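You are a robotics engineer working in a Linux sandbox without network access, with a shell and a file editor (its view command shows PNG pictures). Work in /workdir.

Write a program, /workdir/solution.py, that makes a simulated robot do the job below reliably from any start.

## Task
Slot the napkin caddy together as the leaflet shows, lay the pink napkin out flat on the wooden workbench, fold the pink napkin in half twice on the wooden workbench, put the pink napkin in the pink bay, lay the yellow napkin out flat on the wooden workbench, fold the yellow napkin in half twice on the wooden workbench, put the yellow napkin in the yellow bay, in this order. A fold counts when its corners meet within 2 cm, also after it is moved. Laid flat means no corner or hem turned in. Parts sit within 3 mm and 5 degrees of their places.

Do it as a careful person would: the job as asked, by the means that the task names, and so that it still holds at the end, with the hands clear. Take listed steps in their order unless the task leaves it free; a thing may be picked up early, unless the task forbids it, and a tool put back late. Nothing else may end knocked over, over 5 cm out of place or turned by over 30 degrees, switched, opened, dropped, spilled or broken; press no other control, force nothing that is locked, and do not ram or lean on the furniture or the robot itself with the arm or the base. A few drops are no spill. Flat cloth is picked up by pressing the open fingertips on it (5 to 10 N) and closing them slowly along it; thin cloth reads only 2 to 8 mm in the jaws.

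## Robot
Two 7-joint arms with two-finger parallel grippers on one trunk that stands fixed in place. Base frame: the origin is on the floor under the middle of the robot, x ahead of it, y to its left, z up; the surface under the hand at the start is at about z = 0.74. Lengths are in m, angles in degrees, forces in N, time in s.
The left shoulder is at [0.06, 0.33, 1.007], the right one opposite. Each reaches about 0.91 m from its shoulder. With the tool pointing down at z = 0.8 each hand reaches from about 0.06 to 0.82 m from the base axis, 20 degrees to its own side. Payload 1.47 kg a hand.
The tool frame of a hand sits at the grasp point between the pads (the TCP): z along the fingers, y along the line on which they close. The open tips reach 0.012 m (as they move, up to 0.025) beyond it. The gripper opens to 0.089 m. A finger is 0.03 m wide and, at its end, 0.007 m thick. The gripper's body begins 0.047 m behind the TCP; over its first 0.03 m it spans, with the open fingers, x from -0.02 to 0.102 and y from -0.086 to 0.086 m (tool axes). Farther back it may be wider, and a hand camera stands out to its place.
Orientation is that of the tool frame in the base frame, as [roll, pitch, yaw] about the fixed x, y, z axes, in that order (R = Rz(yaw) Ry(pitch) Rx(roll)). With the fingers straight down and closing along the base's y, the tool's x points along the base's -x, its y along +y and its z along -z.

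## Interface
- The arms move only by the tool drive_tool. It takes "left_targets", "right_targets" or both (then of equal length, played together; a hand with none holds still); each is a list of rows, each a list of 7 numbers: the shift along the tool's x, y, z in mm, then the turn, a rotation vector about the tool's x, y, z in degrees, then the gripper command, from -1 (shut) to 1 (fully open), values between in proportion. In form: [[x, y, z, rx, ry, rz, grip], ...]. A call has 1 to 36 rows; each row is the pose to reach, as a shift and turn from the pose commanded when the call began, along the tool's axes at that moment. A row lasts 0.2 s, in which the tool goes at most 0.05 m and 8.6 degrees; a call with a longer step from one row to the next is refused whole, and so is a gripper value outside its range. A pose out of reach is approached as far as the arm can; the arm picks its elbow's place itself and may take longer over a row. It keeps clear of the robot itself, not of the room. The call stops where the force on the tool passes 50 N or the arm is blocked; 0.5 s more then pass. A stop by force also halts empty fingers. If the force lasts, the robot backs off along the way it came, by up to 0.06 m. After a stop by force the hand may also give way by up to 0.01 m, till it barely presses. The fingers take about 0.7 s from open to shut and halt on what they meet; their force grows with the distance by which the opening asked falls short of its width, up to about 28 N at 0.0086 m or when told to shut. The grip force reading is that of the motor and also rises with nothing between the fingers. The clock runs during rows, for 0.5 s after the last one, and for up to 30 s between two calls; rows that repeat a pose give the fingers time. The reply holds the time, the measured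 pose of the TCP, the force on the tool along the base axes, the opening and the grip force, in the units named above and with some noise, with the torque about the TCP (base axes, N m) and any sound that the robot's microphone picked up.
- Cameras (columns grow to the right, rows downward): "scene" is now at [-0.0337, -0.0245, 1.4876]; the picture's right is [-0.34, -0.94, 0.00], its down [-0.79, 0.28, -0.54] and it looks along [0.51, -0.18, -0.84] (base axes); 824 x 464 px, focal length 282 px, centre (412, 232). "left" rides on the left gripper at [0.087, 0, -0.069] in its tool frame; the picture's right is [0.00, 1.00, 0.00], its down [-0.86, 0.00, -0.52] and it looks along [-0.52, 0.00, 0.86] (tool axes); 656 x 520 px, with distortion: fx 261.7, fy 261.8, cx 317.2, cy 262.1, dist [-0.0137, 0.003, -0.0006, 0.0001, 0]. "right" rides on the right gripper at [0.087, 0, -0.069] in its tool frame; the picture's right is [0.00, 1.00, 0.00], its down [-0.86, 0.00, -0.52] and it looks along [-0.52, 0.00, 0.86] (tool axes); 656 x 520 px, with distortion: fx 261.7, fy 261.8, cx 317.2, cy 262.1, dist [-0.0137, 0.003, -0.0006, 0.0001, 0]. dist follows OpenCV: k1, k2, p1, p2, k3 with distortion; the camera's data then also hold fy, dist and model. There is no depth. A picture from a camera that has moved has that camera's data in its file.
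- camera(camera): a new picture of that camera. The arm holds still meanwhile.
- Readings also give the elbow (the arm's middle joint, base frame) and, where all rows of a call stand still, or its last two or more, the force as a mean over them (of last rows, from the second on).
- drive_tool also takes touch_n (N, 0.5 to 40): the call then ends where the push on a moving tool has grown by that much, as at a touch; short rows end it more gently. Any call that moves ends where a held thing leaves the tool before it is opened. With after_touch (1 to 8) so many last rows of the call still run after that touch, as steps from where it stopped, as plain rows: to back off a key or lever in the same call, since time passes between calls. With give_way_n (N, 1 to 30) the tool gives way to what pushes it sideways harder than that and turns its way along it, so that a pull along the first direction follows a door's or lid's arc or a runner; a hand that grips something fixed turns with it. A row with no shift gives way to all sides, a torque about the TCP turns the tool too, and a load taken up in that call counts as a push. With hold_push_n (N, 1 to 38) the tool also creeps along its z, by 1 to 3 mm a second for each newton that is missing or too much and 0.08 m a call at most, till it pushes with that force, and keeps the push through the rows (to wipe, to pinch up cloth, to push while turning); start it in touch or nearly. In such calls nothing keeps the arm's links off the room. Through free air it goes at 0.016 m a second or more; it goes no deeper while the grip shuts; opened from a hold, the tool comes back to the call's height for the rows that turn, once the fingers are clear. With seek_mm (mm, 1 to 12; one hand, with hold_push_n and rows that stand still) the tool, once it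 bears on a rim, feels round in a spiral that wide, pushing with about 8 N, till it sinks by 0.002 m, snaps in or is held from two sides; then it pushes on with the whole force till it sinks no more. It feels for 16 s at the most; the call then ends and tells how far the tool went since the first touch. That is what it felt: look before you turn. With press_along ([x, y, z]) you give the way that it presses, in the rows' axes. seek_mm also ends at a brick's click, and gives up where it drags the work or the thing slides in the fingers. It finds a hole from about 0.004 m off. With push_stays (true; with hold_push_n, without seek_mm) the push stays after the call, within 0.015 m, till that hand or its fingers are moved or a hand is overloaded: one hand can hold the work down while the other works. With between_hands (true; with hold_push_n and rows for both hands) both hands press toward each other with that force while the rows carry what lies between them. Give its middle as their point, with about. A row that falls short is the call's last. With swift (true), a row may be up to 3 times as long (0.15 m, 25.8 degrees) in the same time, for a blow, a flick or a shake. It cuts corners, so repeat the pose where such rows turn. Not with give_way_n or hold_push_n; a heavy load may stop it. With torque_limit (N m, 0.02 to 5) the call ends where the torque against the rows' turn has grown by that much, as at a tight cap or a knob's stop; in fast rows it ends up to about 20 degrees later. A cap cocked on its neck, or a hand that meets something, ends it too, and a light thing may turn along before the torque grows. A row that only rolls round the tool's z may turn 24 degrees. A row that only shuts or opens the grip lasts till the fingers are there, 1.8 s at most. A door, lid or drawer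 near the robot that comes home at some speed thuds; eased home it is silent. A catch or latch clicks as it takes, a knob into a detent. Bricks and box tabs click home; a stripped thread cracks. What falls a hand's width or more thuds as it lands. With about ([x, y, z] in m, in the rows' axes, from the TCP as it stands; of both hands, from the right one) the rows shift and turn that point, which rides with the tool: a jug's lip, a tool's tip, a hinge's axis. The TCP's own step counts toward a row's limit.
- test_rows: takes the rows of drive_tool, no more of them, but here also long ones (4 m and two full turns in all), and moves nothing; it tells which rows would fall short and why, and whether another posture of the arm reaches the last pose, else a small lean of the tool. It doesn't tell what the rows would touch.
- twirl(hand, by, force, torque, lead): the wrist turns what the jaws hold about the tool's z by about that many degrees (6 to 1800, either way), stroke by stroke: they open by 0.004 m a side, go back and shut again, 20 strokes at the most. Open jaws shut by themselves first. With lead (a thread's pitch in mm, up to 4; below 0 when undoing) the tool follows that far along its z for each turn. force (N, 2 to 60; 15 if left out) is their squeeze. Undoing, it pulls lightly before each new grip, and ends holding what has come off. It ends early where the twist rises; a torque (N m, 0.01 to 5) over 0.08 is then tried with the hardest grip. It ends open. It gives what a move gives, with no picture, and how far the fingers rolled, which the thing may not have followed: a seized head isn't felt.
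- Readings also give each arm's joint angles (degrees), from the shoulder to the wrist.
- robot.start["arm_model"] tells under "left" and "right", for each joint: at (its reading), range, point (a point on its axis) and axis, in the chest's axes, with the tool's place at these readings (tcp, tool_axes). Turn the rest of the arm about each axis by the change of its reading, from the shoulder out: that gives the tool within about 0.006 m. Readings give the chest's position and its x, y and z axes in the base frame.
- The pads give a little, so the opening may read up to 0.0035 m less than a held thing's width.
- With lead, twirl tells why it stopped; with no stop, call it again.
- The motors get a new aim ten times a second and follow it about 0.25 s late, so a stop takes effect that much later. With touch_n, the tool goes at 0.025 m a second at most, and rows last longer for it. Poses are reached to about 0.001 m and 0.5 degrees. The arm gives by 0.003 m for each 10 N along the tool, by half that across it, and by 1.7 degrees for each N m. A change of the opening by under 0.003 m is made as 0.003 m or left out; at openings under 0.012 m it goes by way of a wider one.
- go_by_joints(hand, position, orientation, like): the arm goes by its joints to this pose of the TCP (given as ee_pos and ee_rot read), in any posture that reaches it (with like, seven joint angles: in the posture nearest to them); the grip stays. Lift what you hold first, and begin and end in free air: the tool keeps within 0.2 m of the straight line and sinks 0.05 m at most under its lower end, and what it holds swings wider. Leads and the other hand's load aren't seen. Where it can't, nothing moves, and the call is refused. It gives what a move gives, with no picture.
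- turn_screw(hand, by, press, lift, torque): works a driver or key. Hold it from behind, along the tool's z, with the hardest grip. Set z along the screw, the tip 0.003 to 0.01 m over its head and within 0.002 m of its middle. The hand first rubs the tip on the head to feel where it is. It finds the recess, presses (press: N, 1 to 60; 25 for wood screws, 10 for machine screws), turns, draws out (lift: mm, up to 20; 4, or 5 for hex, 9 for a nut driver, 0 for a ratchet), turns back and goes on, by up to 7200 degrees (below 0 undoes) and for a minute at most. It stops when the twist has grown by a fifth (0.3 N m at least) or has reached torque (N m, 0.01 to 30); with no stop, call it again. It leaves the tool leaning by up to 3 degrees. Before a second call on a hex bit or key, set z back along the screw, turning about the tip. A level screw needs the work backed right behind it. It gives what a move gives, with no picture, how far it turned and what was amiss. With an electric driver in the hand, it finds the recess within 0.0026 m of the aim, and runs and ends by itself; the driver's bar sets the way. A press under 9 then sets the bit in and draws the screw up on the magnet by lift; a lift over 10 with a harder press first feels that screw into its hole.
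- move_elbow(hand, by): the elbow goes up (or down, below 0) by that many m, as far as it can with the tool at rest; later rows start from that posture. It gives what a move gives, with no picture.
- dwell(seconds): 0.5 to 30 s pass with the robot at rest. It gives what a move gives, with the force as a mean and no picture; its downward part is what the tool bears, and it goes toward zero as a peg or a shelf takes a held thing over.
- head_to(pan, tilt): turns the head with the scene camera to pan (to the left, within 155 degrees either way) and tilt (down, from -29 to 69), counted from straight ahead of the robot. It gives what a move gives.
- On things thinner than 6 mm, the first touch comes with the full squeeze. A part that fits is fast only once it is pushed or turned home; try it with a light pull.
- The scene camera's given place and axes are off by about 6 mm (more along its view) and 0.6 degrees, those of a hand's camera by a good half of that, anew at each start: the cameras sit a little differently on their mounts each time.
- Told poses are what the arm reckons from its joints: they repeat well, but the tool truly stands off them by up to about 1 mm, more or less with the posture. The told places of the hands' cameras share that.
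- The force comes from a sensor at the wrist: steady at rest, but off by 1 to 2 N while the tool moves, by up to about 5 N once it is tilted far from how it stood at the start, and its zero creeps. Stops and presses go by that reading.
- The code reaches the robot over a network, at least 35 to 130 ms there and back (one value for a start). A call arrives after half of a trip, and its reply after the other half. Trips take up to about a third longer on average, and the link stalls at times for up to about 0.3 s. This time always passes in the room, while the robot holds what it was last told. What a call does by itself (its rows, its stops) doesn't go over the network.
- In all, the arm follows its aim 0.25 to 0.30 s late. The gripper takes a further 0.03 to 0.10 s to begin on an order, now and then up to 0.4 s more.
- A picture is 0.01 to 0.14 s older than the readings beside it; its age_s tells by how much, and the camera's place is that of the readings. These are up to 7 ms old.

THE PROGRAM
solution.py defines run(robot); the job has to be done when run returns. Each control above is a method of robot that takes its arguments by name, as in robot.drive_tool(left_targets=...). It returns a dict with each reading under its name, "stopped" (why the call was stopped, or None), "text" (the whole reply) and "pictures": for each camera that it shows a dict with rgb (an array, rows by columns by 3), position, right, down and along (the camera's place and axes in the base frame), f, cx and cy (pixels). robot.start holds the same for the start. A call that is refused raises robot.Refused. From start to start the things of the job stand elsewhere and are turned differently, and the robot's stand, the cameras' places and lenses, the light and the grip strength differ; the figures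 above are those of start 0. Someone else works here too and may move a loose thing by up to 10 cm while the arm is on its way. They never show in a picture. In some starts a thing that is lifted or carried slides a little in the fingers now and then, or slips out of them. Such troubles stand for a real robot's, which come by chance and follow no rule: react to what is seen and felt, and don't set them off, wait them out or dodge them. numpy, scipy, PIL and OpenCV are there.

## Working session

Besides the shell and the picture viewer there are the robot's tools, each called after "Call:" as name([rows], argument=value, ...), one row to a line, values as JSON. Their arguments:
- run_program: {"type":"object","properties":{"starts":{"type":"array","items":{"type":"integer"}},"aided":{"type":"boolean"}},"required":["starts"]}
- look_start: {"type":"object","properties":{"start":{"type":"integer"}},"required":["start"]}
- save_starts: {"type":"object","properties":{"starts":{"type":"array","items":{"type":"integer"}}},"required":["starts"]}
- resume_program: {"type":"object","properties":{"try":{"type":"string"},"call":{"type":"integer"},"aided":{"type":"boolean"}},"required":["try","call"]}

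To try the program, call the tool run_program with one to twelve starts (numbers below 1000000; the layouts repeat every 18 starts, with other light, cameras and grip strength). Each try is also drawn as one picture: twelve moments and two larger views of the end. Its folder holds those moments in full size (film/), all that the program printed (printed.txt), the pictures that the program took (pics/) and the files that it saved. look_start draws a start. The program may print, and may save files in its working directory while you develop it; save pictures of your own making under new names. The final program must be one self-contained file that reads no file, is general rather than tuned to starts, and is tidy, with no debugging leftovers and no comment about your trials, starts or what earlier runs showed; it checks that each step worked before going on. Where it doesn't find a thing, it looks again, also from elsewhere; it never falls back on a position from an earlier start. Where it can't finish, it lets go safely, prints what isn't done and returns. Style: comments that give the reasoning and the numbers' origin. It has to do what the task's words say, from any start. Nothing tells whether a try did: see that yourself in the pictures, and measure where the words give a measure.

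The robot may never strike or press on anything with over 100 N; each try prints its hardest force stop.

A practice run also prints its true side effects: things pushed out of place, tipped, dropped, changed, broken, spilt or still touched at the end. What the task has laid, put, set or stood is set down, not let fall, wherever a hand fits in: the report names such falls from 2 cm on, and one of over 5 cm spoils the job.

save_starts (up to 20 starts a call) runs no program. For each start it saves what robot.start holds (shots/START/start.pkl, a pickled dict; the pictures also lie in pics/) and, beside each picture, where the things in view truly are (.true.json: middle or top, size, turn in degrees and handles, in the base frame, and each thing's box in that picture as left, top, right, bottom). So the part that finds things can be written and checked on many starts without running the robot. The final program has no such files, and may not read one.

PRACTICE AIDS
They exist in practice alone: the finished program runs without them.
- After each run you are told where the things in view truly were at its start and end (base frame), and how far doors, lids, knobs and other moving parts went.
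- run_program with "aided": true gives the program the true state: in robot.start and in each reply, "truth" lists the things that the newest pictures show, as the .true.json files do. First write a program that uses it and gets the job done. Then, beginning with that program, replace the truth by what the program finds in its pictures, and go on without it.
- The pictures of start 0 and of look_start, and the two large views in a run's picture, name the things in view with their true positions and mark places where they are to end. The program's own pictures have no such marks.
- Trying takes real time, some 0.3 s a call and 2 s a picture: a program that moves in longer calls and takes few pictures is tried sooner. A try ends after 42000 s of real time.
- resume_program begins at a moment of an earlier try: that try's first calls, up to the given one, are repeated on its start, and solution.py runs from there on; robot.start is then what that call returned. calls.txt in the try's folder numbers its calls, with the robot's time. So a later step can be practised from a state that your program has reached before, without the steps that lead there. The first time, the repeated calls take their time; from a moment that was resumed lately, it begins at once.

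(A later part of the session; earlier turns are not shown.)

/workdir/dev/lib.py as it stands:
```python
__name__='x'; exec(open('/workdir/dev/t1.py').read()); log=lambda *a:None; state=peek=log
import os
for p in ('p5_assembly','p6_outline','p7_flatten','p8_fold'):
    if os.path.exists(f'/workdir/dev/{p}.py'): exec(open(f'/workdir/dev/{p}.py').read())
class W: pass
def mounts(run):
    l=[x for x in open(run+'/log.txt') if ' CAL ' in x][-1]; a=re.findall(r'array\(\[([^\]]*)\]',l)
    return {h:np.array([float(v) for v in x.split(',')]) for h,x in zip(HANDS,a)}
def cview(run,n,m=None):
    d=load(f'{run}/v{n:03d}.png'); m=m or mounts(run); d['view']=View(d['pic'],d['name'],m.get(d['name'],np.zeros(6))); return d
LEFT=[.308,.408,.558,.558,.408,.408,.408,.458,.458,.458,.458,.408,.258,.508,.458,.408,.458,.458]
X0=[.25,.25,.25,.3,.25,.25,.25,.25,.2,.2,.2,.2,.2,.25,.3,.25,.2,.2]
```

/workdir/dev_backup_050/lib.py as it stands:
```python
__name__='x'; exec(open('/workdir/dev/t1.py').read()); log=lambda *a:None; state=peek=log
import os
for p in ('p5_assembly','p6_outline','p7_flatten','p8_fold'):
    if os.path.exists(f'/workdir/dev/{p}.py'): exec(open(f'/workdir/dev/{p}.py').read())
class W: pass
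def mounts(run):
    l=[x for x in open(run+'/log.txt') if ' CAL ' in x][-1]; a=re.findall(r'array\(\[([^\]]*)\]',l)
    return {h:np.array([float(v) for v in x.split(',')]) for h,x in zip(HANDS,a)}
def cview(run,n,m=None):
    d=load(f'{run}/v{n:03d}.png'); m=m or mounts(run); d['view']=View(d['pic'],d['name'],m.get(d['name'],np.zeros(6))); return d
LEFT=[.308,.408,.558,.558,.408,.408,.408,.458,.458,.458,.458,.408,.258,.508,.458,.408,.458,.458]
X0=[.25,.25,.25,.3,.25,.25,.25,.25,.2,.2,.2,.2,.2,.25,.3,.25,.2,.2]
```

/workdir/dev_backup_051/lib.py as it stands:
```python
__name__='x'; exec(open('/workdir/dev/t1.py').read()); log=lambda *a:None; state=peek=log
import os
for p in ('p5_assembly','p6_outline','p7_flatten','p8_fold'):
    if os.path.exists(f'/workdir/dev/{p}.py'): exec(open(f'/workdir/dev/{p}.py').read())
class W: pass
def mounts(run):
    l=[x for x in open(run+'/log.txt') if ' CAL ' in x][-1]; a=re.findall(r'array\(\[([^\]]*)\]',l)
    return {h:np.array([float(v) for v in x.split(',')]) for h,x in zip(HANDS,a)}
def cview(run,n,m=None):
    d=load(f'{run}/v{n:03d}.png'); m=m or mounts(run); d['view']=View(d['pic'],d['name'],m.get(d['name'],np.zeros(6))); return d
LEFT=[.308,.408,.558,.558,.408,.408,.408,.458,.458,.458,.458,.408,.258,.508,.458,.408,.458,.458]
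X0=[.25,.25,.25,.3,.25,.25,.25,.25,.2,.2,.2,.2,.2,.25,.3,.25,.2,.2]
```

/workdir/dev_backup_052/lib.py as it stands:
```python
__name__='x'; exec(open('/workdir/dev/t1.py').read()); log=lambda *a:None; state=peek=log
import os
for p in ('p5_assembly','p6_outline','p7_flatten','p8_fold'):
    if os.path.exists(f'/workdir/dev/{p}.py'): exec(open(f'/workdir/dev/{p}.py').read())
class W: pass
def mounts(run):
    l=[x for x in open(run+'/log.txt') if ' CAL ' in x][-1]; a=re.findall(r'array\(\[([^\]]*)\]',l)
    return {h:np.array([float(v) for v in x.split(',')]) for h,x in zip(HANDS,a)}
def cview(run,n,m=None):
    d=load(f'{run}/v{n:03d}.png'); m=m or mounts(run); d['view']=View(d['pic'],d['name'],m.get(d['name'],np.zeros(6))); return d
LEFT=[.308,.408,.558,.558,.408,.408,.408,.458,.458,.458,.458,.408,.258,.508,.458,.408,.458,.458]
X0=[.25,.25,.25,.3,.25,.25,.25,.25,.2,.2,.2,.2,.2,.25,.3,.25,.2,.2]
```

```bash
cd /workdir; cat dev/p6_outline.py dev/p3_hands.py; cat dev/dbg.py dev/exp12.py dev/exp57.py dev/bf.sh
```

```text
NAPKIN = 0.2555             # side of a napkin, measured on one lying flat
DOT_PITCH = 0.00884         # its dots form a square lattice that runs along the diagonals


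def fit_line(points):
    """Middle, direction (first to last point) and scatter of a run of points."""
    middle = points.mean(0)
    _, spread, axes = np.linalg.svd(points - middle, full_matrices=False)
    along = axes[0] * np.sign(axes[0] @ (points[-1] - points[0]) or 1.0)
    return middle, along, spread[1] / np.sqrt(len(points))


def crossing(point_a, along_a, point_b, along_b):
    return point_a + along_a * np.linalg.lstsq(np.column_stack([along_a, -along_b]), point_b - point_a, rcond=None)[0][0]


def paleness(rgb):
    """Peaks on the white dots of either napkin, whatever the shade."""
    red, green = hues(rgb, 0.6)
    return -np.abs(red - green)


class Outline:
    """A napkin's silhouette on a top view: points 1 mm apart, anticlockwise from above."""

    def __init__(self, top, mask):
        self.top, self.mask = top, mask
        contour = max(cv2.findContours(mask.astype(np.uint8), cv2.RETR_EXTERNAL, cv2.CHAIN_APPROX_NONE)[0], key=len)
        points = top.place(ndimage.gaussian_filter1d(contour[:, 0, ::-1].astype(float), 1.2, axis=0, mode="wrap"))
        following = np.roll(points, -1, 0)
        area = np.sum(points[:, 0] * following[:, 1] - points[:, 1] * following[:, 0]) / 2
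        points = points if area > 0 else points[::-1]
        loop = np.vstack([points, points[:1]])
        run = np.concatenate([[0], np.cumsum(np.linalg.norm(np.diff(loop, axis=0), axis=1))])
        self.points = np.column_stack([np.interp(np.arange(0, run[-1], 0.001), run, c) for c in loop.T])
        self.area = mask.sum() * top.cell ** 2
        self.middle = top.grid[mask].mean(0)
        self.dots = paleness(top.rgb)
        self.whole = not (ndimage.binary_dilation(mask, iterations=3) & ~top.seen).any()

    def run(self, start, stop):
        return self.points[np.arange(start, stop, 1 if stop > start else -1) % len(self.points)]

    def hem(self, index, reach=14):
        """The point of the outline at an index, and the outward normal there."""
        middle, along, _ = fit_line(self.run(index - reach, index + reach + 1))
        return middle, np.array([along[1], -along[0]])

    def leaves(self, start, out):
        """Where a straight way from inside leaves the cloth."""
        way = start + np.arange(0, 0.25, 0.001)[:, None] * out
        return way[(self.top.sample(self.mask, way) > 0.5).argmin()]

    def touches(self, outline, within=0.015):
        return outline is not None and cKDTree(self.points).query(outline.points)[0].min() < within

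    def rectangle(self):
        """The rectangle that the outline follows, with each side on the median of its stretch of
        outline. Returns its corners, anticlockwise, and how far each is from the cloth."""
        corners = cv2.boxPoints(cv2.minAreaRect(self.points.astype(np.float32) * 1000)).astype(float) / 1000
        corners = corners[np.argsort([heading(c - self.middle) for c in corners])]
        sides = []
        for a, b in zip(corners, np.roll(corners, -1, 0)):
            along, length = unit(b - a), np.linalg.norm(b - a)
            offset = self.points - a
            run, depth = offset @ along, offset @ [-along[1], along[0]]
            near = (np.abs(run / length - 0.5) < 0.38) & (depth < 0.03)
            if near.sum() < 20:
                sides.append((a, along))
                continue
            line = cv2.fitLine(self.points[near].astype(np.float32) * 1000, cv2.DIST_L1, 0, 0.01, 0.001).ravel()
            sides.append((line[2:] / 1000, line[:2]))
        corners = np.array([crossing(*sides[k - 1], *sides[k]) for k in range(4)])
        return corners, cKDTree(self.points).query(corners)[0]

    def lattice(self, place, radius=0.011):
        """Direction (mod 90 degrees) and clearness of the dot lattice round a place."""
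        offset = self.top.grid - place
        near = self.mask & (np.abs(offset).max(2) < 2.5 * radius)
        near &= ndimage.binary_erosion(self.mask, iterations=2)
        if near.sum() < 100:
            return 0.0, 0.0
        offset = offset[near]
        weight = np.exp(-(offset ** 2).sum(1) / (2 * radius ** 2))
        dots = self.dots[near] - np.average(self.dots[near], weights=weight)
        angles = np.arange(0, 180, 3.0)
        along = offset @ direction(angles)
        # A raised patch looks coarser and a sloping one finer, so three pitches are tried.
        waves = np.max([np.abs((weight * dots) @ np.exp(2j * np.pi * along / (DOT_PITCH * k))) for k in (0.88, 1.0, 1.12)], 0)
        both = np.sqrt(waves[:30] * waves[30:]) / np.sqrt(weight.sum() * (weight * dots ** 2).sum())
        return angles[both.argmax()], both.max()

    def corners(self):
        """Every sharp bend of the outline, with how much it looks like a corner of the cloth itself."""
        back, ahead = np.roll(self.points, 25, 0) - self.points, np.roll(self.points, -25, 0) - self.points
        opening = np.degrees(np.arctan2(ahead[:, 0] * back[:, 1] - ahead[:, 1] * back[:, 0], (back * ahead).sum(1))) % 360
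        smooth = ndimage.gaussian_filter1d(opening, 3, mode="wrap")
        found = []
        for index in np.flatnonzero((smooth == ndimage.minimum_filter1d(smooth, 41, mode="wrap")) & (smooth < 135)):
            first, second = fit_line(self.run(index - 10, index - 42)), fit_line(self.run(index + 10, index + 42))
            out = -unit(first[1] + second[1])
            near = self.run(index - 12, index + 13)
            index += int((near @ out).argmax()) - 12
            tip = self.points[index % len(self.points)]
            angle = np.degrees(np.arccos(np.clip(first[1] @ second[1], -1, 1)))
            rows, clear = self.lattice(tip - 0.024 * out)
            skew = [abs(wrap(heading(leg[1]) - rows - 45, 90)) for leg in (first, second)]
            found.append(dict(index=index % len(self.points), tip=tip, out=out, angle=angle, skew=skew, clear=clear,
                              blunt=(crossing(*first[:2], *second[:2]) - tip) @ out, rough=max(first[2], second[2])))
        return found


def napkin_outline(view, colour, centre, half, z, allowed=None, cell=0.001, least=0.005):
    """The largest patch of a napkin's colour, with its white dots filled in; None if there is none."""
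    top = TopView(view, centre, half, z, cell)
    mask = colour_masks(top.rgb, top.wood)[colour] & top.seen
    if allowed is not None:
        mask &= allowed(top)
    mask = mask.astype(np.uint8)
    mask = cv2.morphologyEx(mask, cv2.MORPH_CLOSE, cv2.getStructuringElement(cv2.MORPH_ELLIPSE, (7, 7)))
    mask = cv2.morphologyEx(mask, cv2.MORPH_OPEN, np.ones((3, 3), np.uint8))
    labels, count = ndimage.label(mask)
    if count == 0:
        return None
    sizes = np.bincount(labels.ravel())[1:]
    if sizes.max() < least / top.cell ** 2:
        return None
    return Outline(top, ndimage.binary_fill_holes(labels == sizes.argmax() + 1))


class Rectangle:
    """A flat or folded napkin: its middle, its size along its axes, and their yaw nearest to a guess."""

    def __init__(self, outline, yaw):
        corners, self.gaps = outline.rectangle()
        sides = np.roll(corners, -1, 0) - corners
        turns = np.array([wrap(heading(side) - yaw, 90) for side in sides])
        self.yaw = yaw + np.average(turns, weights=np.linalg.norm(sides, axis=1))
        self.ahead, self.left = direction(self.yaw), direction(self.yaw + 90)
        self.middle = corners.mean(0)
        axes = np.column_stack([self.ahead, self.left])
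        self.size = 2 * np.abs((corners - self.middle) @ axes).mean(0)
        self.points = (outline.points - self.middle) @ axes
        # Where the cloth reaches farthest along the diagonals: far left, far right, near left, near right.
        self.tips = self.points[(self.points @ [[1, 1, -1, -1], [1, -1, 1, -1]]).argmax(0)]
        beyond = (np.abs(self.points) - self.size / 2).max(1)
        self.bulge, self.dent = beyond.max(), -beyond.min()
        log('RECT', self.middle, round(self.yaw, 1), (self.size * 1000).round(1), (self.gaps * 1000).round(1), round(self.bulge * 1000, 1), round(self.dent * 1000, 1), 'spans', (1000 * np.array([self.end_spans(0), self.end_spans(1)])).round().ravel(), 'far', round(1000 * np.linalg.norm(self.tips[0] - self.tips[1]), 1))

    def span(self, axis, aside):
        """The cloth's extent along an axis, so far beside the middle."""
        band = self.points[np.abs(self.points[:, 1 - axis] - aside) < 0.008, axis]
        return np.median(band[band > 0]) - np.median(band[band < 0]) if (band > 0).any() and (band < 0).any() else 0.0

    def end_spans(self, axis):
        """The extent along an axis close to either side, where the corners show in it."""
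        return np.array([self.span(axis, side * (self.size[1 - axis] / 2 - 0.02)) for side in (1, -1)])

    def fits(self, size, under, over, rough):
        """True if no side is more than under or over a size, and the outline strays by no more than rough."""
        off = self.size - size
        return (off + under).min() > 0 and off.max() < over and max(self.gaps.max(), self.bulge, self.dent) < rough


def bench_edge(top, outward):
    """The edge of the bench's top that faces along a base axis, as a point and its outward normal, or None.
    Red less blue is over twice as high on the wood as on the floor, also where the wood is overexposed."""
    masks = colour_masks(top.rgb, top.wood)
    warmth = ndimage.gaussian_filter(top.rgb[..., 0].astype(float) - top.rgb[..., 2], 1)
    labels, count = ndimage.label(top.seen & (warmth > 0.58 * np.median(warmth[masks["wood"] & top.seen])))
    if count == 0:
        return None
    bench = labels == np.bincount(labels.ravel())[1:].argmax() + 1
    depth = np.where(bench, top.grid @ outward, -np.inf)
    last = bench & (depth == depth.max(np.abs(outward).argmax(), keepdims=True))
    hidden = ndimage.binary_opening(masks["pink"] | masks["yellow"]) | ~top.seen
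    points = top.grid[last & ~ndimage.binary_dilation(hidden, iterations=4, border_value=1)]
    inliers = points
    for tolerance in (0.01, 0.004, 0.002):
        if len(inliers) < 50:
            return None
        line = cv2.fitLine(inliers.astype(np.float32) * 1000, cv2.DIST_L1, 0, 0.01, 0.001).ravel().astype(float)
        point, normal = line[2:] / 1000, np.array([line[1], -line[0]])
        inliers = points[np.abs((points - point) @ normal) < tolerance]
    normal *= np.sign(normal @ outward)
    return (point + top.cell / 2 * normal, normal) if normal @ outward > 0.95 and len(inliers) > len(points) / 2 else None


BENCH = 0.74
TRAVEL_Z = 0.93             # a board in the hand then clears the divider's top (0.848) by 15 mm
PARKING = {"left": pose((0.27, 0.47), 1.0, 110.0, 0, 0), "right": pose((0.27, -0.55), 1.0, -110.0, 0, 0)}


def other(hand):
    return HANDS[hand == "left"]


def reach_left(hand, q):
    """Metres of reach to spare. From the arm model: the wrist's centre is 0.247 behind the TCP and
    0.076 beside the tool's axis, and upper arm and forearm span 0.645."""
    along = tool_axes(q)[:, 2]
    wrist = q[:3] - 0.247 * along - [*SHOULDER[hand], 1.007]
    return 0.645 - np.hypot(np.linalg.norm(wrist - (wrist @ along) * along) - 0.076, wrist @ along)


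def room_left(hand, q):
    """Metres to spare toward the shoulder: the elbow folds no further than to 0.18 from it at the
    bench's level, and to 0.12 at 0.3 above."""
    wrist = q[:2] - 0.247 * tool_axes(q)[:2, 2]
    return np.linalg.norm(wrist - SHOULDER[hand]) - np.interp(q[2], (0.766, 1.05), (0.18, 0.12))


def reachable(hand, q, room=0.005):
    return reach_left(hand, q) > 0.008 and room_left(hand, q) > room and abs(q[3] - wrist_middle(hand, q)) < 168


def wound(hand, xy, yaw, period=360.0):
    """Of the yaws that differ by whole periods, the one that leaves the wrist most room."""
    middle = wrist_middle(hand, xy)
    return middle + wrap(yaw - middle, period)


def look_pose(hand, xy, height, yaw, pitch=13.0):
    """The camera above a place, or as near to that as the arm gets. Leaning by 13 degrees puts
    the place in the middle of that part of the picture which the fingers leave free."""
    q = pose(xy, BENCH + height, yaw, pitch, 0, FULL_GAP)
    q[:3] -= tool_axes(q) @ CAMERA_IN_TOOL
    while reach_left(hand, q) < 0.015:
        q[:2] += 0.01 * unit(SHOULDER[hand] - q[:2])
    while room_left(hand, q) < 0.01:
        q[0] += 0.01
    return q


class Worker(Arms):
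    """The arms with their cameras, and what has been learnt about the bench so far."""

    def __init__(self, robot):
        super().__init__(robot)
        self.mounts = {camera: np.zeros(6) for camera in (*HANDS, "scene")}
        self.parked = set()
        self.caddy = None
        self.last_seen = {}

    def tool(self, hand):
        return Frame(self.at(hand)[:3], self.axes(hand))

    def view(self, camera):
        return View(self.picture(camera), camera, self.mounts[camera])

    def travel(self, goals, height=TRAVEL_Z):
        """Empty hands go up, across and down to {hand: pose}."""
        self.parked -= set(goals)
        far = [h for h, q in goals.items() if np.linalg.norm(q[:2] - self.aim[h][:2]) > 0.1 or abs(q[3] - self.aim[h][3]) > 40]
        low = [h for h in goals if self.aim[h][2] < (height if h in far else min(height, goals[h][2])) - 0.01]
        if low:
            self.move({h: [pose(z=height)] for h in low})
        for h in far:
            self.swing(h, np.where(np.arange(7) == 2, max(height, goals[h][2]), goals[h]))
        return self.move({h: [pose(q, max(q[2], self.aim[h][2]), *q[3:]), q, q] for h, q in goals.items()})

    def park(self, *hands):
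        goals = {h: PARKING[h] for h in hands if h not in self.parked}
        if goals:
            self.travel(goals)
            self.parked |= set(goals)

    def look(self, hand, xy, height, yaw, pitch=13.0):
        """A picture from above a place, with the other hand out of the way."""
        self.park(other(hand))
        self.travel({hand: look_pose(hand, xy, height, yaw, pitch)})
        return self.view(hand)

# ---- development only ----
import pickle, time, json
np.set_printoptions(precision=4, suppress=True, linewidth=200)
_LOG = open('log.txt', 'a')
_T0 = time.time()
DBG = {'n': 0, 'truth': None, 'sim': 0, 'calls': 0, 'all': {}}
def log(*a):
    print('[%5.0f %6.1f c%d]' % (time.time() - _T0, DBG['sim'], DBG['calls']), *a, file=_LOG); _LOG.flush()
def TR(name):
    return (TRS(name) or [None])[0]
def TRS(name):
    return DBG['all'].get(name, [])
def _note(tr):
    DBG['truth'] = tr
    for n in {t['name'] for t in tr or []}: DBG['all'][n] = [t for t in tr if t['name'] == n]
class Spy:
    def __init__(s, r):
        s._r = r; s.start = r.start; s.Refused = r.Refused; _note(r.start.get('truth')); s.last = r.start
    def __getattr__(s, name):
        f = getattr(s._r, name)
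        def g(**kw):
            if name == 'camera' and DBG['sim'] > DBG.get('limit', 1e9): raise Failed('dev time limit')
            out = f(**kw); DBG['calls'] += 1
            if 'truth' in out: _note(out['truth'])
            if 'time_s' in out: DBG['sim'] = out['time_s']; s.last = out
            if name == 'camera':
                DBG['n'] += 1
                p = dict(out['pictures'][kw['camera']]); rgb = p.pop('rgb')
                nm = 'v%03d' % DBG['n']
                cv2.imwrite(nm + '.png', rgb[:, :, ::-1])
                pickle.dump({'cam': p, 'name': kw['camera'], 'truth': out.get('truth'), 'state': {k: v for k, v in s.last.items() if k not in ('pictures', 'truth', 'text')}}, open(nm + '.pkl', 'wb'))
                log('   pic', nm, kw['camera'])
            elif name in ('drive_tool', 'go_by_joints'):
                hs = [h for h in HANDS if h + '_targets' in kw or kw.get('hand') == h]
                log('  ', {k: v for k, v in kw.items() if 'targets' not in k} or '', *['%s%s%s F%s o%.4f j7=%.0f' % (h[0], out[h + '_ee_pos'], out[h + '_ee_rot'], out.get(h + '_mean force', out[h + '_contact_force']), out[h + '_opening'], out[h + '_joint angles'][6]) for h in hs], out['stopped'] or '', *[l for l in out['text'].split('\n') if ':' not in l or 'sound' in l or 'short' in l])
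            return out
        return g
def state(colour, tag=''):
    T = TR(colour + ' napkin'); fresh = any(t['name'] == colour + ' napkin' for t in DBG['truth'] or [])
    if T:
        c = np.array(T['own_corners']); d = [int(1000 * np.linalg.norm(c[i] - c[j])) for i, j in ((0, 1), (1, 2), (2, 3), (3, 0), (0, 2), (1, 3))]
        if tag == 'FLAT':
            far = np.argsort(-c[:, 0]); o = sorted(far[:2], key=lambda i: -c[i, 1]) + sorted(far[2:], key=lambda i: -c[i, 1])
            DBG['order'] = [o[3], o[1], o[0], o[2]]; DBG['colour'] = colour
        log('STATE', tag, 'open', T['lies_open'], 'top', T['top_z'], 'd', d, c.tolist(), '' if fresh else 'STALE')
def peek(worker, tag, hand):
    if DBG['truth'] is None: return
    for cam in (hand, 'scene', other(hand)):
        worker.picture(cam)
        T = [t for t in DBG['truth'] or [] if t['name'] == DBG['colour'] + ' napkin']
        if T: break
    else: return log('TP', tag, 'unseen')
    c = np.array(T[0]['own_corners'])[DBG['order']]; f = lambda v: ','.join('%d' % round(x * 1000) for x in v)
    d = worker.tool(hand).into(c); sp = max(np.linalg.norm(a - b) for a in c for b in c)
    log('TP', tag, 'v%d' % DBG['n'], hand, 'D', f(d[0]), 'BAC', *[f(x - d[0]) for x in d[1:]], 'sp %.0f' % (sp * 1000))
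_run = run
def run(robot):
    DBG['salt'] = int(abs(robot.start['left_ee_pos'][0]) * 1e4 + robot.start['pictures']['scene']['rgb'][::7, ::7].sum())
    _run(Spy(robot))
DBG['limit']=2300
def crimp(colour):
    r=(5,30)[(DBG['salt']+(colour=='pink'))%2]; log('NOTE crimp',r); return r
DBG['limit']=1450
def lipbend(): return (20,35)[DBG['salt']%2]
def _run(robot):
    w=Worker(robot); dice=np.random.default_rng(0)
    try:
        calibrate_cameras(w); space=survey(w); clear_space(w,'pink','yellow',space)
        for attempt in range(10):
            try:
                sq=lay_flat(w,'pink','yellow',space,attempt>0,dice); state('pink','FLAT')
                DBG['limit']+=150
                try:
                    st=first_fold(w,'pink',space,sq,True); state('pink','FOLD1')
                    sq=second_fold(w,'pink',space,st,True); state('pink','FOLD2')
                finally: DBG['limit']-=150
            except Spoilt as e: log('SPOILT',e)
    except Failed as e: print('FAILED',e); log('FAILED',e)
#!/bin/sh
# bf.sh exp.py : dev build of everything
cd /workdir; dev/build.sh p1_core.py p2_camera.py p3_hands.py p4_shapes.py p5_assembly.py p6_outline.py p7_flatten.py p8_fold.py p9_run.py dbg.py "$@"
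```

```bash
cd /workdir; cat dev/p1_core.py dev/p2_camera.py
```

```text
import itertools

import cv2
import numpy as np
from scipy import ndimage
from scipy.optimize import least_squares
from scipy.spatial import cKDTree
from scipy.spatial.transform import Rotation

HANDS = ("left", "right")
SHOULDER = {"left": np.array([0.06, 0.33]), "right": np.array([0.06, -0.33])}
FULL_GAP = 0.089                            # the gripper's widest opening
TIP_REACH = 0.025                           # beyond the TCP, at all openings up to 0.04
CAMERA_IN_TOOL = np.array([0.087, 0.0, -0.069])
FINGERS_DOWN = np.diag([-1.0, 1.0, -1.0])   # tool axes at yaw 0: the camera is on the robot's side
KEEP = np.nan                               # in a pose: leave this number as it is


class Failed(Exception):
    """A step that could not be done; the message says which."""


def unit(v):
    return np.asarray(v, float) / max(np.linalg.norm(v), 1e-12)


def heading(v):
    return np.degrees(np.arctan2(v[1], v[0]))


def direction(degrees):
    return np.array([np.cos(np.radians(degrees)), np.sin(np.radians(degrees))])


def wrap(degrees, period=360.0):
    return (degrees + period / 2) % period - period / 2


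def turn_z(degrees):
    return Rotation.from_euler("z", degrees, degrees=True).as_matrix()


def pose(xy=(KEEP, KEEP), z=KEEP, yaw=KEEP, pitch=KEEP, roll=KEEP, gap=KEEP):
    """A hand's pose as 7 numbers. Yaw is not wrapped, so that it also tells the wrist's winding;
    pitch leans the fingers to the camera's side, roll along the closing line; gap 0 is shut."""
    return np.array([xy[0], xy[1], z, yaw, pitch, roll, gap], float)


def tool_axes(q):
    return Rotation.from_euler("ZYX", [q[3], q[4], -q[5]], degrees=True).as_matrix() @ FINGERS_DOWN


def wrist_middle(hand, xy):
    """The yaw at which the last joint is in the middle of its range: camera away from the shoulder."""
    return heading(np.asarray(xy[:2]) - SHOULDER[hand]) + (180.0 if hand == "left" else -180.0)


class Arms:
    """Moves the hands through poses in the base frame and keeps the newest readings."""

    def __init__(self, robot):
        self.robot = robot
        self.reading = robot.start if "left_ee_pos" in robot.start else robot.dwell(seconds=0.5)
        self.gap = {h: self.opening(h) * (self.opening(h) > 0.012) for h in HANDS}
        self.aim = {h: self.at(h) for h in HANDS}

    def opening(self, hand):
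        return self.reading[hand + "_opening"]

    def force(self, hand):
        return np.array(self.reading.get(hand + "_mean force", self.reading[hand + "_contact_force"]))

    def push(self, hands, newtons):
        """What hands that are in free air now will read when they press down so hard: the zero creeps by up to 3 N."""
        return newtons + float(np.clip(np.mean([self.force(h)[2] for h in hands]), 1 - newtons, 4))

    def torque(self, hand):
        return np.array(self.reading[hand + "_ft_torque"])

    def axes(self, hand):
        return Rotation.from_euler("xyz", self.reading[hand + "_ee_rot"], degrees=True).as_matrix()

    def at(self, hand):
        """The measured pose, with the yaw unwrapped by the last joint's angle."""
        place = np.array(self.reading[hand + "_ee_pos"])
        yaw, pitch, roll = Rotation.from_matrix(self.axes(hand) @ FINGERS_DOWN).as_euler("ZYX", degrees=True)
        wrist = self.reading[hand + "_joint angles"][6]
        near = wrist_middle(hand, place) + (wrist if hand == "left" else -wrist)
        return pose(place, place[2], near + wrap(yaw - near), pitch, -roll, self.gap[hand])

    def arrived(self, hand, planned=None):
        """Keeps track of the commanded pose, from which rows count. The tool lands up to 0.5 mm and
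        0.25 degrees beside it, anew each time, so the readings only correct it by a third."""
        self.aim[hand] = self.at(hand)
        if planned is not None:
            off = self.aim[hand] - planned
            if np.abs(off[:3]).max() < 0.0015 and np.abs(off[3:6]).max() < 0.7:
                self.aim[hand] = planned + off / 3

    def rows(self, hand, poses):
        origin, axes = self.aim[hand][:3], tool_axes(self.aim[hand])
        return [[*(axes.T @ (q[:3] - origin) * 1000),
                 *Rotation.from_matrix(axes.T @ tool_axes(q)).as_rotvec(degrees=True),
                 float(np.clip(2 * q[6] / FULL_GAP - 1, -1, 1))] for q in poses]

    def sample(self, paths, step, turn):
        """Cuts the hands' paths into rows that are played together. The gap changes at the
        start of a leg, since in-between openings under 12 mm make the fingers open again."""
        last = {h: self.aim[h] for h in paths}
        samples = {h: [] for h in paths}
        for leg in zip(*paths.values()):
            goal = {h: np.where(np.isnan(q), last[h], q) for h, q in zip(paths, leg)}
            change = [goal[h] - last[h] for h in paths]
            count = max(max(np.linalg.norm(d[:3]) / step, np.linalg.norm(d[3:6]) / turn) for d in change)
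            count = max(1, int(np.ceil(count - 1e-6)))
            for h in paths:
                part = np.linspace(last[h], goal[h], count + 1)[1:]
                part[:, 6] = goal[h][6]
                samples[h].extend(part)
            last = goal
        return samples

    def move(self, paths, step=0.04, turn=7.0, again=True, **options):
        """Plays {hand: [poses]}; step and turn are per row of 0.2 s. Returns why it stopped, or None."""
        rest = paths
        while all(rest.values()):
            # A call has 36 rows. The rest is cut anew, since a hand may have fallen short.
            samples = self.sample(rest, step, turn)
            part, rest = {h: samples[h][:36] for h in paths}, {h: samples[h][36:] for h in paths}
            self.reading = self.robot.drive_tool(**{h + "_targets": self.rows(h, part[h]) for h in paths}, **options)
            for h in paths:
                self.gap[h] = part[h][-1][6]
                self.arrived(h, None if self.reading["stopped"] else part[h][-1])
            if self.reading["stopped"]:
                return self.reading["stopped"]
        # After a press the commanded pose lies some mm inside the work, so the next move falls short once.
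        ends = {h: [samples[h][-1]] for h in paths}
        if again and not options and any(np.linalg.norm(self.aim[h][:3] - ends[h][0][:3]) > 0.003 for h in paths):
            return self.move(ends, again=False)
        return None

    def go(self, hand, *poses, **options):
        return self.move({hand: poses}, **options)

    def shift(self, hand, by, **options):
        goal = self.aim[hand].copy()
        goal[:3] += by
        return self.go(hand, goal, **options)

    def still(self, gaps, **options):
        """Rows that stand still and only set the gaps: {hand: [gap, ...]}."""
        rows = {h + "_targets": [[0] * 6 + [float(np.clip(2 * g / FULL_GAP - 1, -1, 1))] for g in gaps[h]] for h in gaps}
        self.reading = self.robot.drive_tool(**rows, **options)
        for h in gaps:
            self.gap[h] = self.aim[h][6] = gaps[h][-1]
            self.arrived(h, None if options else self.aim[h])
        return self.reading["stopped"]

    def swing(self, hand, goal):
        """To a pose by the joints, elbow straight up. Rows alone let the elbow wander, and near the
        shoulder that can leave the first joint at its end."""
        mirror = 1 if hand == "right" else -1
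        like = [mirror * heading(goal[:2] - SHOULDER[hand]), 20, 0, 100, 0, 70, mirror * (wrist_middle(hand, goal) - goal[3])]
        turn = Rotation.from_matrix(tool_axes(goal)).as_euler("xyz", degrees=True)
        try:
            self.reading = self.robot.go_by_joints(hand=hand, position=goal[:3].tolist(), orientation=turn.tolist(), like=like)
            self.arrived(hand, np.append(goal[:6], self.gap[hand]))
        except self.robot.Refused:
            self.go(hand, goal)

    def rest(self, seconds=0.5):
        self.reading = self.robot.dwell(seconds=seconds)

    def picture(self, camera):
        return self.robot.camera(camera=camera)["pictures"][camera]


class Frame:
    """A rigid placement: an origin and three axes (columns) in the base frame."""

    def __init__(self, origin, axes):
        self.origin, self.axes = np.array(origin, float), axes

    @classmethod
    def level(cls, xy, z, yaw):
        return cls([xy[0], xy[1], z], turn_z(yaw))

    @property
    def xy(self):
        return self.origin[:2]

    @property
    def yaw(self):
        return heading(self.axes[:, 0])

    def out(self, local):
        return self.origin + np.asarray(local, float) @ self.axes.T

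    def into(self, points):
        return (np.asarray(points, float) - self.origin) @ self.axes

    def nudged(self, six):
        """Shifted (mm) and turned (degrees) along and about its own axes."""
        return Frame(self.out(np.asarray(six[:3]) / 1000), self.axes @ Rotation.from_rotvec(six[3:], degrees=True).as_matrix())

    def carried(self, before, after):
        """Where this frame gets to if it rides on something that goes from before to after."""
        return Frame(after.out(before.into(self.origin)), after.axes @ before.axes.T @ self.axes)


class View:
    """One picture with its camera: maps between base-frame points and pixels."""

    def __init__(self, picture, camera="scene", mount=np.zeros(6)):
        self.rgb, self.camera = picture["rgb"], camera
        axes = np.column_stack([picture["right"], picture["down"], picture["along"]])
        self.told = Frame(picture["position"], Rotation.from_matrix(axes).as_matrix())
        self.frame = self.told.nudged(mount)
        self.lens = np.array([[picture["f"], 0, picture["cx"]], [0, picture.get("fy", picture["f"]), picture["cy"]], [0, 0, 1]])
        self.dist = np.array(picture.get("dist", np.zeros(5)), float)
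        self.smooth = cv2.GaussianBlur(self.rgb.astype(np.float32), (0, 0), 0.7)
        self.wood = wood_hue(self.rgb)

    def project(self, points):
        local = self.frame.into(points)
        depth = np.maximum(local[..., 2], 1e-4)
        x, y = np.clip(local[..., 0] / depth, -2, 2), np.clip(local[..., 1] / depth, -2, 2)
        k1, k2, p1, p2, k3 = self.dist
        r2 = x * x + y * y
        radial = 1 + r2 * (k1 + r2 * (k2 + r2 * k3))
        u = x * radial + 2 * p1 * x * y + p2 * (r2 + 2 * x * x)
        v = y * radial + p1 * (r2 + 2 * y * y) + 2 * p2 * x * y
        return np.stack([u * self.lens[0, 0] + self.lens[0, 2], v * self.lens[1, 1] + self.lens[1, 2]], -1)

    def sees(self, pixels):
        """True where a pixel is in the picture and clear of the hand's own wide-open fingers."""
        u, v = pixels[..., 0], pixels[..., 1]
        inside = (u > 1) & (v > 1) & (u < self.rgb.shape[1] - 2) & (v < self.rgb.shape[0] - 2)
        if self.camera == "scene":
            return inside
        # The open fingers rise from row 440 to row 295, 85 to 190 px either side of the middle.
        side = np.abs(u - self.lens[0, 2])
        return inside & (v < 440) & ((v < 290) | (side < 75) | (side > 150 + 1.1 * (v - 290)))

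    def rays(self, pixels):
        flat = cv2.undistortPoints(np.asarray(pixels, float).reshape(-1, 1, 2), self.lens, self.dist).reshape(-1, 2)
        return np.column_stack([flat, np.ones(len(flat))]) @ self.frame.axes.T

    def on_plane(self, pixels, z):
        rays = self.rays(pixels)
        return self.frame.origin + rays * ((z - self.frame.origin[2]) / rays[:, 2])[:, None]


class TopView:
    """A picture redrawn as a map of a level plane: rows run along x, columns along y."""

    def __init__(self, view, centre, half, z, cell=0.001):
        self.view, self.cell, self.z = view, cell, z
        self.corner = np.asarray(centre[:2]) - half
        count = (2 * np.broadcast_to(half, 2) / cell).astype(int)
        grid = self.place(np.moveaxis(np.indices(count), 0, -1))
        pixels = view.project(np.dstack([grid, np.full(count, z)])).astype(np.float32)
        self.rgb = cv2.remap(view.rgb, pixels[..., 0], pixels[..., 1], cv2.INTER_CUBIC)
        self.seen = view.sees(pixels)
        self.wood = view.wood
        self.grid = grid

    def place(self, cells):
        return self.corner + np.asarray(cells) * self.cell

    def sample(self, image, places):
        cells = (np.asarray(places) - self.corner) / self.cell
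        return ndimage.map_coordinates(image.astype(np.float32), np.moveaxis(cells, -1, 0), order=1)


def hues(rgb, blur=0.8):
    """Log ratios red/green and green/blue: shade leaves them alone, a colour cast only shifts them."""
    logs = np.log(cv2.GaussianBlur(rgb.astype(np.float32), (0, 0), blur) + 4.0)
    return logs[..., 0] - logs[..., 1], logs[..., 1] - logs[..., 2]


def wood_hue(rgb):
    """The bench's two ratios and its brightness in this picture; it is the commonest tan thing in view."""
    red, green = hues(rgb)
    tan = (red > 0.05) & (red < 0.4) & (green > 0.18) & (green < 0.58) & (rgb.max(2) > 60)
    if tan.sum() < 500:
        return 0.2, 0.37, 130.0
    return np.median(red[tan]), np.median(green[tan]), np.median(rgb[..., 1][tan])


def colour_masks(rgb, wood):
    """Sorts pixels by their ratios, counted from the bench's: pink is at (+0.4, -0.55), yellow at
    (0, +0.5), teal at (-1, -0.3), white and grey at (-0.18, -0.31). The cuts lie half way."""
    red, green = hues(rgb)
    red, green, light = red - wood[0], green - wood[1], rgb[..., 1] / wood[2]
    lit = rgb.max(2) > 30
    plain = lit & (np.abs(red + 0.18) < 0.13) & (np.abs(green + 0.33) < 0.17)
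    return {"pink": lit & (red - green > 0.45) & (red > 0.08),
            "yellow": lit & (red - green < -0.25) & (red > -0.2) & (green > 0.22),
            "teal": lit & (red < -0.55) & (green < 0),
            "wood": lit & (np.abs(red) < 0.13) & (np.abs(green) < 0.17),
            "white": plain & (light > 0.95),
            "grey": plain & (light <= 0.95)}
```

```bash
cd /workdir; mkdir -p dev_backup_057; cp dev/p*.py dev_backup_057/; python3 dev/h8.py 'runs/057_start*' | cut -c1-220; cat dev/h8.py
```

```text
057 144 p 22 z 8 8 5 9 lip [18, 18] f1 None sh F f2 - bay -  the hem of the p
057 144 p 28 z 10 9 4 6 lip [18, 18] f1 None sh F f2 - bay -  the hem of the p
057 144 p 35 z 10 8 3 5 lip [18, 18] f1 None sh F f2 - bay -  the hem of the p
057 144 p 38 z 2 9 0 0 lip [18, 18] f1 None sh F f2 - bay -  the hem of the p
057 144 p 41 z 10 9 3 0 lip [18, 18] f1 None sh F f2 - bay -  the hem of the p
057 144 p 44 z 3 9 0 0 lip [18, 18] f1 None sh F f2 - bay -  the hem of the p
057 145 p 30 z 10 0 0 0 lip [15, 15] f1 [3, 7] sh [7, 6] [14, 12] F 25 f2 18 bay -  
057 145 p 47 z 10 0 0 0 lip [15, 15] f1 [6, 33] sh [11, 8] [25, 20] F 20 f2 28 bay -  the second fold 
057 146 p 22 z 2 9 0 0 lip [15, 15] f1 [24, 1] sh [16, 12] [9, 9] F 25 f2 27 bay -  
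057 146 p 32 z 9 0 0 0 lip [15, 15] f1 [3, 5] sh [11, 11] [11, 10] F 19 f2 8 bay -  
057 146 p 47 z 0 10 4 6 lip [15, 15] f1 [12, 7] sh [49, 48] [14, 13] F f2 252 bay -  the first fold o
057 147 p 34 z 10 5 0 2 lip [15, 15] f1 [2, 4] sh [8, 8] [6, 6] F 24 f2 11 bay -  
057 147 p 43 z 10 7 9 11 lip [15, 15] f1 [4, 14] sh [8, 8] [52, 51] F f2 250 bay -  the first fold o
057 147 p 55 z 10 6 0 0 lip [15, 15] f1 [7, 14] sh [8, 8] [43, 43] F f2 252 bay -  the first fold o
057 147 p 67 z 10 10 0 0 lip [15, 15] f1 [5, 4] sh [9, 8] [19, 18] F 24 f2 15 bay -  
057 148 p 22 z 10 0 0 15 lip [18, 18] f1 None sh F f2 - bay -  the hem of the p
057 148 p 28 z 10 7 0 14 lip [18, 18] f1 None sh F f2 - bay -  the hem of the p
057 148 p 34 z 10 7 0 9 lip [18, 18] f1 None sh F f2 - bay -  the hem of the p
057 148 p 40 z 10 6 0 10 lip [18, 18] f1 None sh F f2 - bay -  the hem of the p
057 148 p 46 z 10 7 0 9 lip [18, 18] f1 None sh F f2 - bay -  the hem of the p
057 149 p 28 z 3 10 11 0 lip [0, 16] f1 None sh F f2 - bay -  the hem of the p
057 149 p 36 z 10 11 8 0 lip [16, 16] f1 [7, 3] sh [11, 11] [13, 12] F 24 f2 16 bay -  
057 149 p 48 z 2 10 5 0 lip [0, 16] f1 None sh F f2 - bay -  the hem of the p
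057 150 p 29 z 10 10 0 0 lip [17, 17] f1 [1, 4] sh [12, 11] [7, 7] F 24 f2 20 bay -  
057 151 p 27 z 12 0 0 3 lip [16, 16] f1 [11, 10] sh [11, 11] [9, 6] F 23 f2 24 bay -  
057 151 p 40 z 5 11 9 0 lip [16, 16] f1 [5, 5] sh [12, 12] [6, 6] F 23 f2 12 bay -  
057 151 p 48 z 1 11 10 0 lip [16, 16] f1 [9, 5] sh [28, 13] [5, 5] F 23 f2 15 bay -  
057 152 p 29 z 11 0 4 0 lip [16, 20] f1 None sh F f2 - bay -  the hem of the p
057 152 p 34 z 0 12 0 5 lip [16, 16] f1 [14, 7] sh [9, 8] [7, 7] F 23 f2 21 bay -  
057 152 p 51 z 10 2 0 3 lip [16, 16] f1 [4, 8] sh [6, 6] [7, 7] F 20 f2 14 bay -  
057 153 p 25 z 5 10 0 5 lip [16, 16] f1 [6, 2] sh [9, 9] [6, 6] F 23 f2 13 bay -  
057 153 p 36 z 0 5 0 0 lip [0, 16] f1 None sh F f2 - bay -  the hem of the p
057 153 p 40 z 9 8 6 1 lip [16, 16] f1 [2, 2] sh [13, 13] [7, 6] F 23 f2 10 bay -  
057 153 p 51 z 8 10 8 4 lip [16, 16] f1 [5, 3] sh [10, 9] [5, 5] F 23 f2 14 bay -  
057 154 p 24 z 10 8 0 9 lip [15, 15] f1 [3, 2] sh [13, 13] [9, 8] F 24 f2 11 bay -  
057 154 p 36 z 11 7 3 2 lip [15, 21] f1 None sh F f2 - bay -  the hem of the p
057 154 p 39 z 6 1 0 0 lip [15, 0] f1 None sh F f2 - bay -  the hem of the p
057 154 p 43 z 11 12 5 0 lip [15, 15] f1 [6, 2] sh [11, 11] [6, 6] F 24 f2 17 bay -  
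057 154 p 51 z 8 8 1 0 lip [15, 15] f1 [8, 8] sh [11, 9] [7, 7] F 24 f2 10 bay -  
057 155 p 24 z 12 5 0 0 lip [16, 16] f1 [1, 6] sh [9, 9] [7, 7] F 24 f2 17 bay -  
057 155 p 36 z 9 0 0 0 lip [16, 19] f1 None sh F f2 - bay -  the hem of the p
057 155 p 39 z 7 9 0 8 lip [16, 16] f1 [7, 24] sh [11, 10] [12, 10] F f2 256 bay -  the first fold o
057 155 p 48 z 5 9 0 0 lip [16, 16] f1 [10, 27] sh [11, 10] [14, 12] F f2 252 bay -  the first fold o
057 155 p 53 z 9 8 8 0 lip [16, 16] f1 [17, 36] sh [9, 7] [23, 23] F f2 268 bay -  the first fold o
import sys,glob,pickle
exec(open('/workdir/dev/lib.py').read())
from multiprocessing import Pool
def events(run):
    L=open(run+'/log.txt').read().split('\n'); ev=[]; cur=None; pic=None; col='pink'; st=None
    for l in L:
        k=re.search(r'pic v(\d+) (\w+)',l)
        if k: pic=int(k[1])
        if 'STATE INBAY' in l and cur: cur['bay']=np.array(eval(l[l.index('[['):l.rindex(']]')+2]))
        if '] SPACE' in l and ev: col='yellow'
        if '] STATE' in l: st=np.array(eval(l[l.index('[['):l.rindex(']]')+2]))
        if 'STATE FLAT' in l:
            far=np.argsort(-st[:,0]); o=sorted(far[:2],key=lambda i:-st[i,1])+sorted(far[2:],key=lambda i:-st[i,1])
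            cur=dict(run=run,col=col,order=o,flat=st[o],flatpic=pic,lips=[],spoilt=None,faces=[]); ev.append(cur)
        if cur is None or cur['spoilt']: continue
        if '] LIP' in l: cur['lips'].append([round(1e4*x) for x in eval(re.search(r'LIP (\[[^\]]*\])',l)[1])])
        if 'STATE seen' in l and cur['lips'] and 'f1' not in cur: cur['f1']=st[cur['order']]; cur['f1pic']=pic
        if '] FACE' in l: cur['faces'].append(round(1e4*float(l.split()[-1])))
        if 'STATE FOLD2' in l or 'NOTE shade' in l or ('SPOILT the second' in l and 'f2' not in cur): cur['f2']=st[cur['order']]; cur['f2pic']=pic
        if 'NOTE crimp' in l: cur['crimp']=int(l.split()[-1])
        if 'SPOILT' in l: cur['spoilt']=l.split('SPOILT')[1].strip()
    return ev
def feat(e):
    if 'f1' not in e: return e
    v=cview(e['run'],e['f1pic'])['view']; o=napkin_outline(v,e['col'],e['f1'][:,:2].mean(0)+[0.06,0],0.3,CLOTH_Z,lambda t:np.abs(t.grid-e['f1'][:,:2].mean(0)-[.06,0]).max(2)<0.16)
    s=Rectangle(o,0); e['strip']=dict(size=s.size,gaps=s.gaps,bulge=s.bulge,dent=s.dent,spans=s.end_spans(0))
    light = ndimage.gaussian_filter(np.log(o.top.rgb.sum(2) + 1.0), 0.5)
    undotted = ndimage.grey_opening(light, footprint=cv2.getStructuringElement(cv2.MORPH_ELLIPSE, (7, 7)))
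    slope = ndimage.gaussian_gradient_magnitude(undotted, 1.2) * (ndimage.distance_transform_edt(o.mask) > 5)
    e['sh']=[]; e['crops']=[]
    for side in (-1,1):
        P=lambda d:s.middle+(d-s.size/2)*[1,side]@[s.ahead,s.left]
        e['sh'].append([round(1000*np.sort(o.top.sample(slope,P(np.mgrid[a:45,b:45].reshape(2,-1).T/1000)))[-25]) for a,b in ((16,10),(18,14))])
        g=P(np.moveaxis(np.mgrid[70:-10:-1,-10:70],0,-1)/1000); e['crops'].append(np.dstack([o.top.sample(o.top.rgb[...,c],g) for c in range(3)]))
    return e
if __name__=='x':
    E=[e for r in sorted(sum((glob.glob(a) for a in sys.argv[1:]),[])) for e in events(r)]
    E=[feat(e) for e in E]; pickle.dump(E,open('/workdir/dev/f1.pkl','wb'))
    sp=lambda c:round(1000*max(np.linalg.norm(a-b) for a in c for b in c))
    for e in E:
        d=[round(1000*np.linalg.norm(e['f1'][i]-e['f1'][i+2])) for i in (0,1)] if 'f1' in e else None
        print(e['run'][5:8],e['run'][-3:],e['col'][0],e['flatpic'],'z',*((e['flat'][:,2]-0.741)*1000).round().astype(int),'lip',*e['lips'],'f1',d,'sh',*e.get('sh',''),'F',*e['faces'],'f2',sp(e['f2']) if 'f2' in e else '-','bay',sp(e['bay']) if 'bay' in e else '-',e.get('crimp',''),(e['spoilt'] or '')[:16])
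```

```bash
cd /workdir; cat dev/h6.py; python3 dev/h6.py runs/057_start1{45,46,47,49,50,51,52,53,54,55} | cut -c1-200
```

```text
import sys,re,ast,numpy as np
# per run: each open state as z of A/B/C/D and near-corner shortness, with the lays between
for r in sys.argv[1:]:
    out=[]; pic=0; pend=[]
    for l in open(r+'/log.txt'):
        if ' pic v' in l: pic=int(l.split('pic v')[1][:3])
        m=re.search(r'STATE seen area ([\d.]+).* d \[[^\]]*\] (\[\[.*\]\])',l)
        if m:
            c=np.array(ast.literal_eval(m.group(2)))*1000
            if float(m.group(1))>0.9:
                far=np.argsort(-c[:,0]); o=sorted(far[:2],key=lambda i:-c[i,1])+sorted(far[2:],key=lambda i:-c[i,1]); c=c[o]
                out+=pend; pend=[]; out.append('[%s]'%' '.join('%d'%round(z-740) for z in c[:,2]))
            else: pend=pend[-3:]
        elif '] TWO' in l: w=l.split('] TWO')[1].split(); pend.append(w[0][0]+'%+.0f'%float(w[-1]))
        elif '] ONE' in l: pend.append('O')
        elif '] WIDTH' in l: pend[-1]+='(%s)'%','.join('%.0f'%(float(x)*1e4) for x in re.findall(r'-?\d\.\d+',l.split('WIDTH')[1])[1:])
        elif 'NOTE bend' in l: w=l.split('bend')[1].split(); pend.append('b'+w[0]+''.join(x[0] for x in w[1:]))
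        elif '] IRON' in l and (not pend or pend[-1]!='i'): pend.append('i')
        elif 'STATE FLAT' in l: out.append('OK\n     ')
    print(r[-3:],' '.join(out))
145 O S-9(15,15) F-53(25,25) [4 15 1 14] [4 14 1 15] i [3 11 1 12] [3 11 1 12] F-2(25,20) [14 15 1 1] [13 15 1 1] i [11 1 1 1] OK
      O F-0(20,67) F-55(25,25) [12 1 11 2] [10 1 10 2] i [1 1 10 2] i [1 1 10 2] [1 1 10 2] F-5(15,25) b35l [1 14 9 12] [1 14 9 12] i [1 5 7 11] [1 5 7 11] F+1(20,20) [12 1 1 1] i [11 1 1 1] OK
      F-7(15,25) b35l F+44(27,35) F+10(80,20) [1 12 2 1] [1 12 1 1] i [1 9 2 1]
146 O S-9(77,25) F-38(84,19) [12 14 1 1] i [3 10 1 1] OK
      b35r S-3(19,19) F+11(19,19) F+4(19,19) [13 9 1 1] i [10 1 1 1] OK
      S+5(28,25) F+22(15,19) b35l F+4(19,84) [3 10 7 10] i [1 11 5 7] OK
      F-1(19,19) F-3(19,19) [5 13 8 1] i [3 10 6 1] [3 10 6 1] F-0(15,15) b35lr F+3(19,19) [5 12 10 1]
147 O F+17(20,24) F-0(20,84) [12 11 1 5] [12 10 1 6] i [11 6 1 3] OK
      O S-30(20,20) [1 1 1 3] F+4(20,20) [12 12 12 21] [12 12 12 21] i [11 8 10 12] OK
      S-4(20,20) F-4(15,15) b20lr [3 6 1 1] [2 3 0 1] i [1 2 1 1] i [1 2 1 1] [1 2 1 1] [1 2 1 1] F+1(20,20) [13 12 1 1] [13 12 1 1] i [11 7 1 1] OK
      S-3(20,20) F-5(20,79) [12 11 1 1] [12 12 1 1] i [5 8 1 1] i [5 8 1 1] [5 8 1 1] [5 8 1 1] F-0(20,20) [13 13 1 1] [13 13 1 1] i [11 11 1 1] OK
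     
149 S-27(20,28) F+32(20,20) F+86(20,24) F-1(20,20) [1 14 10 2] i [1 11 7 2] i [1 11 7 2] [1 11 7 2] F-1(16,20) b35l [4 13 8 1] i [4 11 12 1] OK
      [4 14 12 1] [4 14 11 1] F+2(20,20) [6 13 1 1] i [1 12 1 1] i [1 11 1 1] [1 11 1 1] F+1(20,20) [12 12 8 1] i [11 12 9 1] OK
      O F+4(16,20) b35l F+32(20,20) [12 9 15 1] i [2 6 6 1] i [2 7 6 1] [2 7 6 1] F+4(16,20) b35l [4 9 6 1] i [3 11 6 1] OK
      [4 14 6 1] [4 14 7 1] F+0(20,20) [6 13 1 1]
150 O S+15(19,17) F-45(19,19) [23 12 1 1] [23 12 1 1] i [12 10 1 3] [12 10 1 3] F-1(24,19) [12 9 1 1] i [11 9 1 1] [11 9 1 1] F-0(19,24) [13 12 1 1] i [11 11 1 1] OK
      O S-16(24,19) O S-13(84,24) [16 1 16 2] S+87(19,24) [17 21 2 2] [16 21 3 2] S-90(24,19) [16 1 6 2] S+85(24,24) [1 12 4 1] S-83(29,24) [11 1 1 2] F-0(77,19) [12 18 4 12] [13 18 2 12] i [5 12 1 8]
151 O F+6(20,20) S+95(20,20) [18 3 1 21] [18 4 1 21] F+1(20,20) [12 3 1 10] i [12 2 1 6] [12 2 1 6] F+3(20,20) [14 7 1 9] i [13 1 1 4] OK
      O S-2(20,20) [1 10 4 1] [2 11 4 1] F+0(20,20) F+3(20,16) b35r [1 9 8 1] i [1 8 5 1] [1 8 5 1] F-2(20,20) [13 13 12 1] i [6 12 10 1] OK
      O S-10(20,23) F+30(20,20) [6 12 11 1] i [2 12 11 1] OK
     
152 O S-8(81,16) F-34(20,20) [1 12 1 10] [1 11 1 10] i [1 13 1 7] [1 13 1 7] [1 13 1 7] F-1(20,20) [13 6 7 1] [13 6 6 1] i [12 1 5 1] OK
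      [12 1 5 1] [12 1 5 1] F+2(20,20) [5 14 1 8] [6 13 1 8] i [1 13 1 6] OK
      O S+34(20,20) S+103(16,20) [7 1 7 4] [6 1 7 4] F+92(20,16) b20r F+2(20,20) [8 11 1 7] [8 11 1 7] i [7 1 1 7] [7 1 1 7] [7 1 1 7] F+0(20,23) [13 6 1 5] [13 6 1 5] i [11 3 1 4] OK
      S-2(20,20) F+10(16,20) b20l F+2(16,16) b20lr [8 18 1 7] [8 15 3 5]
153 S-10(20,23) S-0(20,20) F+39(20,40) F+25(20,20) [17 13 1 8] i [6 11 1 6] OK
      O F-16(16,20) b20l [6 13 7 1] [6 13 7 1] i [7 9 6 2] [7 9 6 2] F-0(20,20) [1 12 1 1] i [1 6 1 1] OK
      [1 11 1 1] [1 11 1 1] F+2(20,23) [12 13 8 2] i [10 9 7 2] OK
      O S+33(20,20) S+103(23,52) [1 9 1 1] [2 6 2 1] F-1(23,23) [20 13 11 6] [20 13 11 5] i [9 11 9 5] OK
      O F-19(23,20) [10 11 13 19] [10 11 13 19] i [6 5 8 12] [6 5 8 12]
154 O S-6(21,21) O S-13(21,21) [25 1 1 1] F-1(21,21) [13 15 1 12] i [11 9 1 10] OK
      O F+12(75,24) F-1(15,15) b20lr [5 1 1 11] i [3 1 1 10] i [3 1 1 10] [3 1 1 10] F-3(21,15) b20r [12 8 4 3] i [12 8 4 3] OK
      [13 11 4 3] F+1(21,15) b20r [17 2 1 1] i [7 2 1 1] OK
      [2 2 1 1] [2 2 1 1] F-1(21,21) [11 10 9 1] i [12 13 6 1] OK
      O F-6(21,21) F-56(24,21) [19 13 2 1] i [9 9 2 1] OK
     
155 O F+20(19,97) [13 12 1 1] i [13 6 1 1] OK
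      O F-38(97,16) b20r F-33(16,16) b20lr [4 1 1 5] i [2 1 1 4] [2 1 1 4] [2 1 1 4] F-0(19,16) b20r [13 1 1 1] i [10 1 1 1] OK
      [12 1 1 1] F+5(19,19) [16 12 1 13] i [8 10 1 9] OK
      F-1(19,19) [13 9 1 8] F+1(19,16) b20r [13 1 8 1] i [11 1 8 1] [11 1 8 1] [11 1 8 1] F-1(19,19) [12 12 1 1] i [6 10 1 1] OK
      F-0(24,19) F+10(19,19) [11 15 12 1] i [10 9 9 1] OK
      F-1(19,19) F+1(19,19) [12 13 1 3]
```

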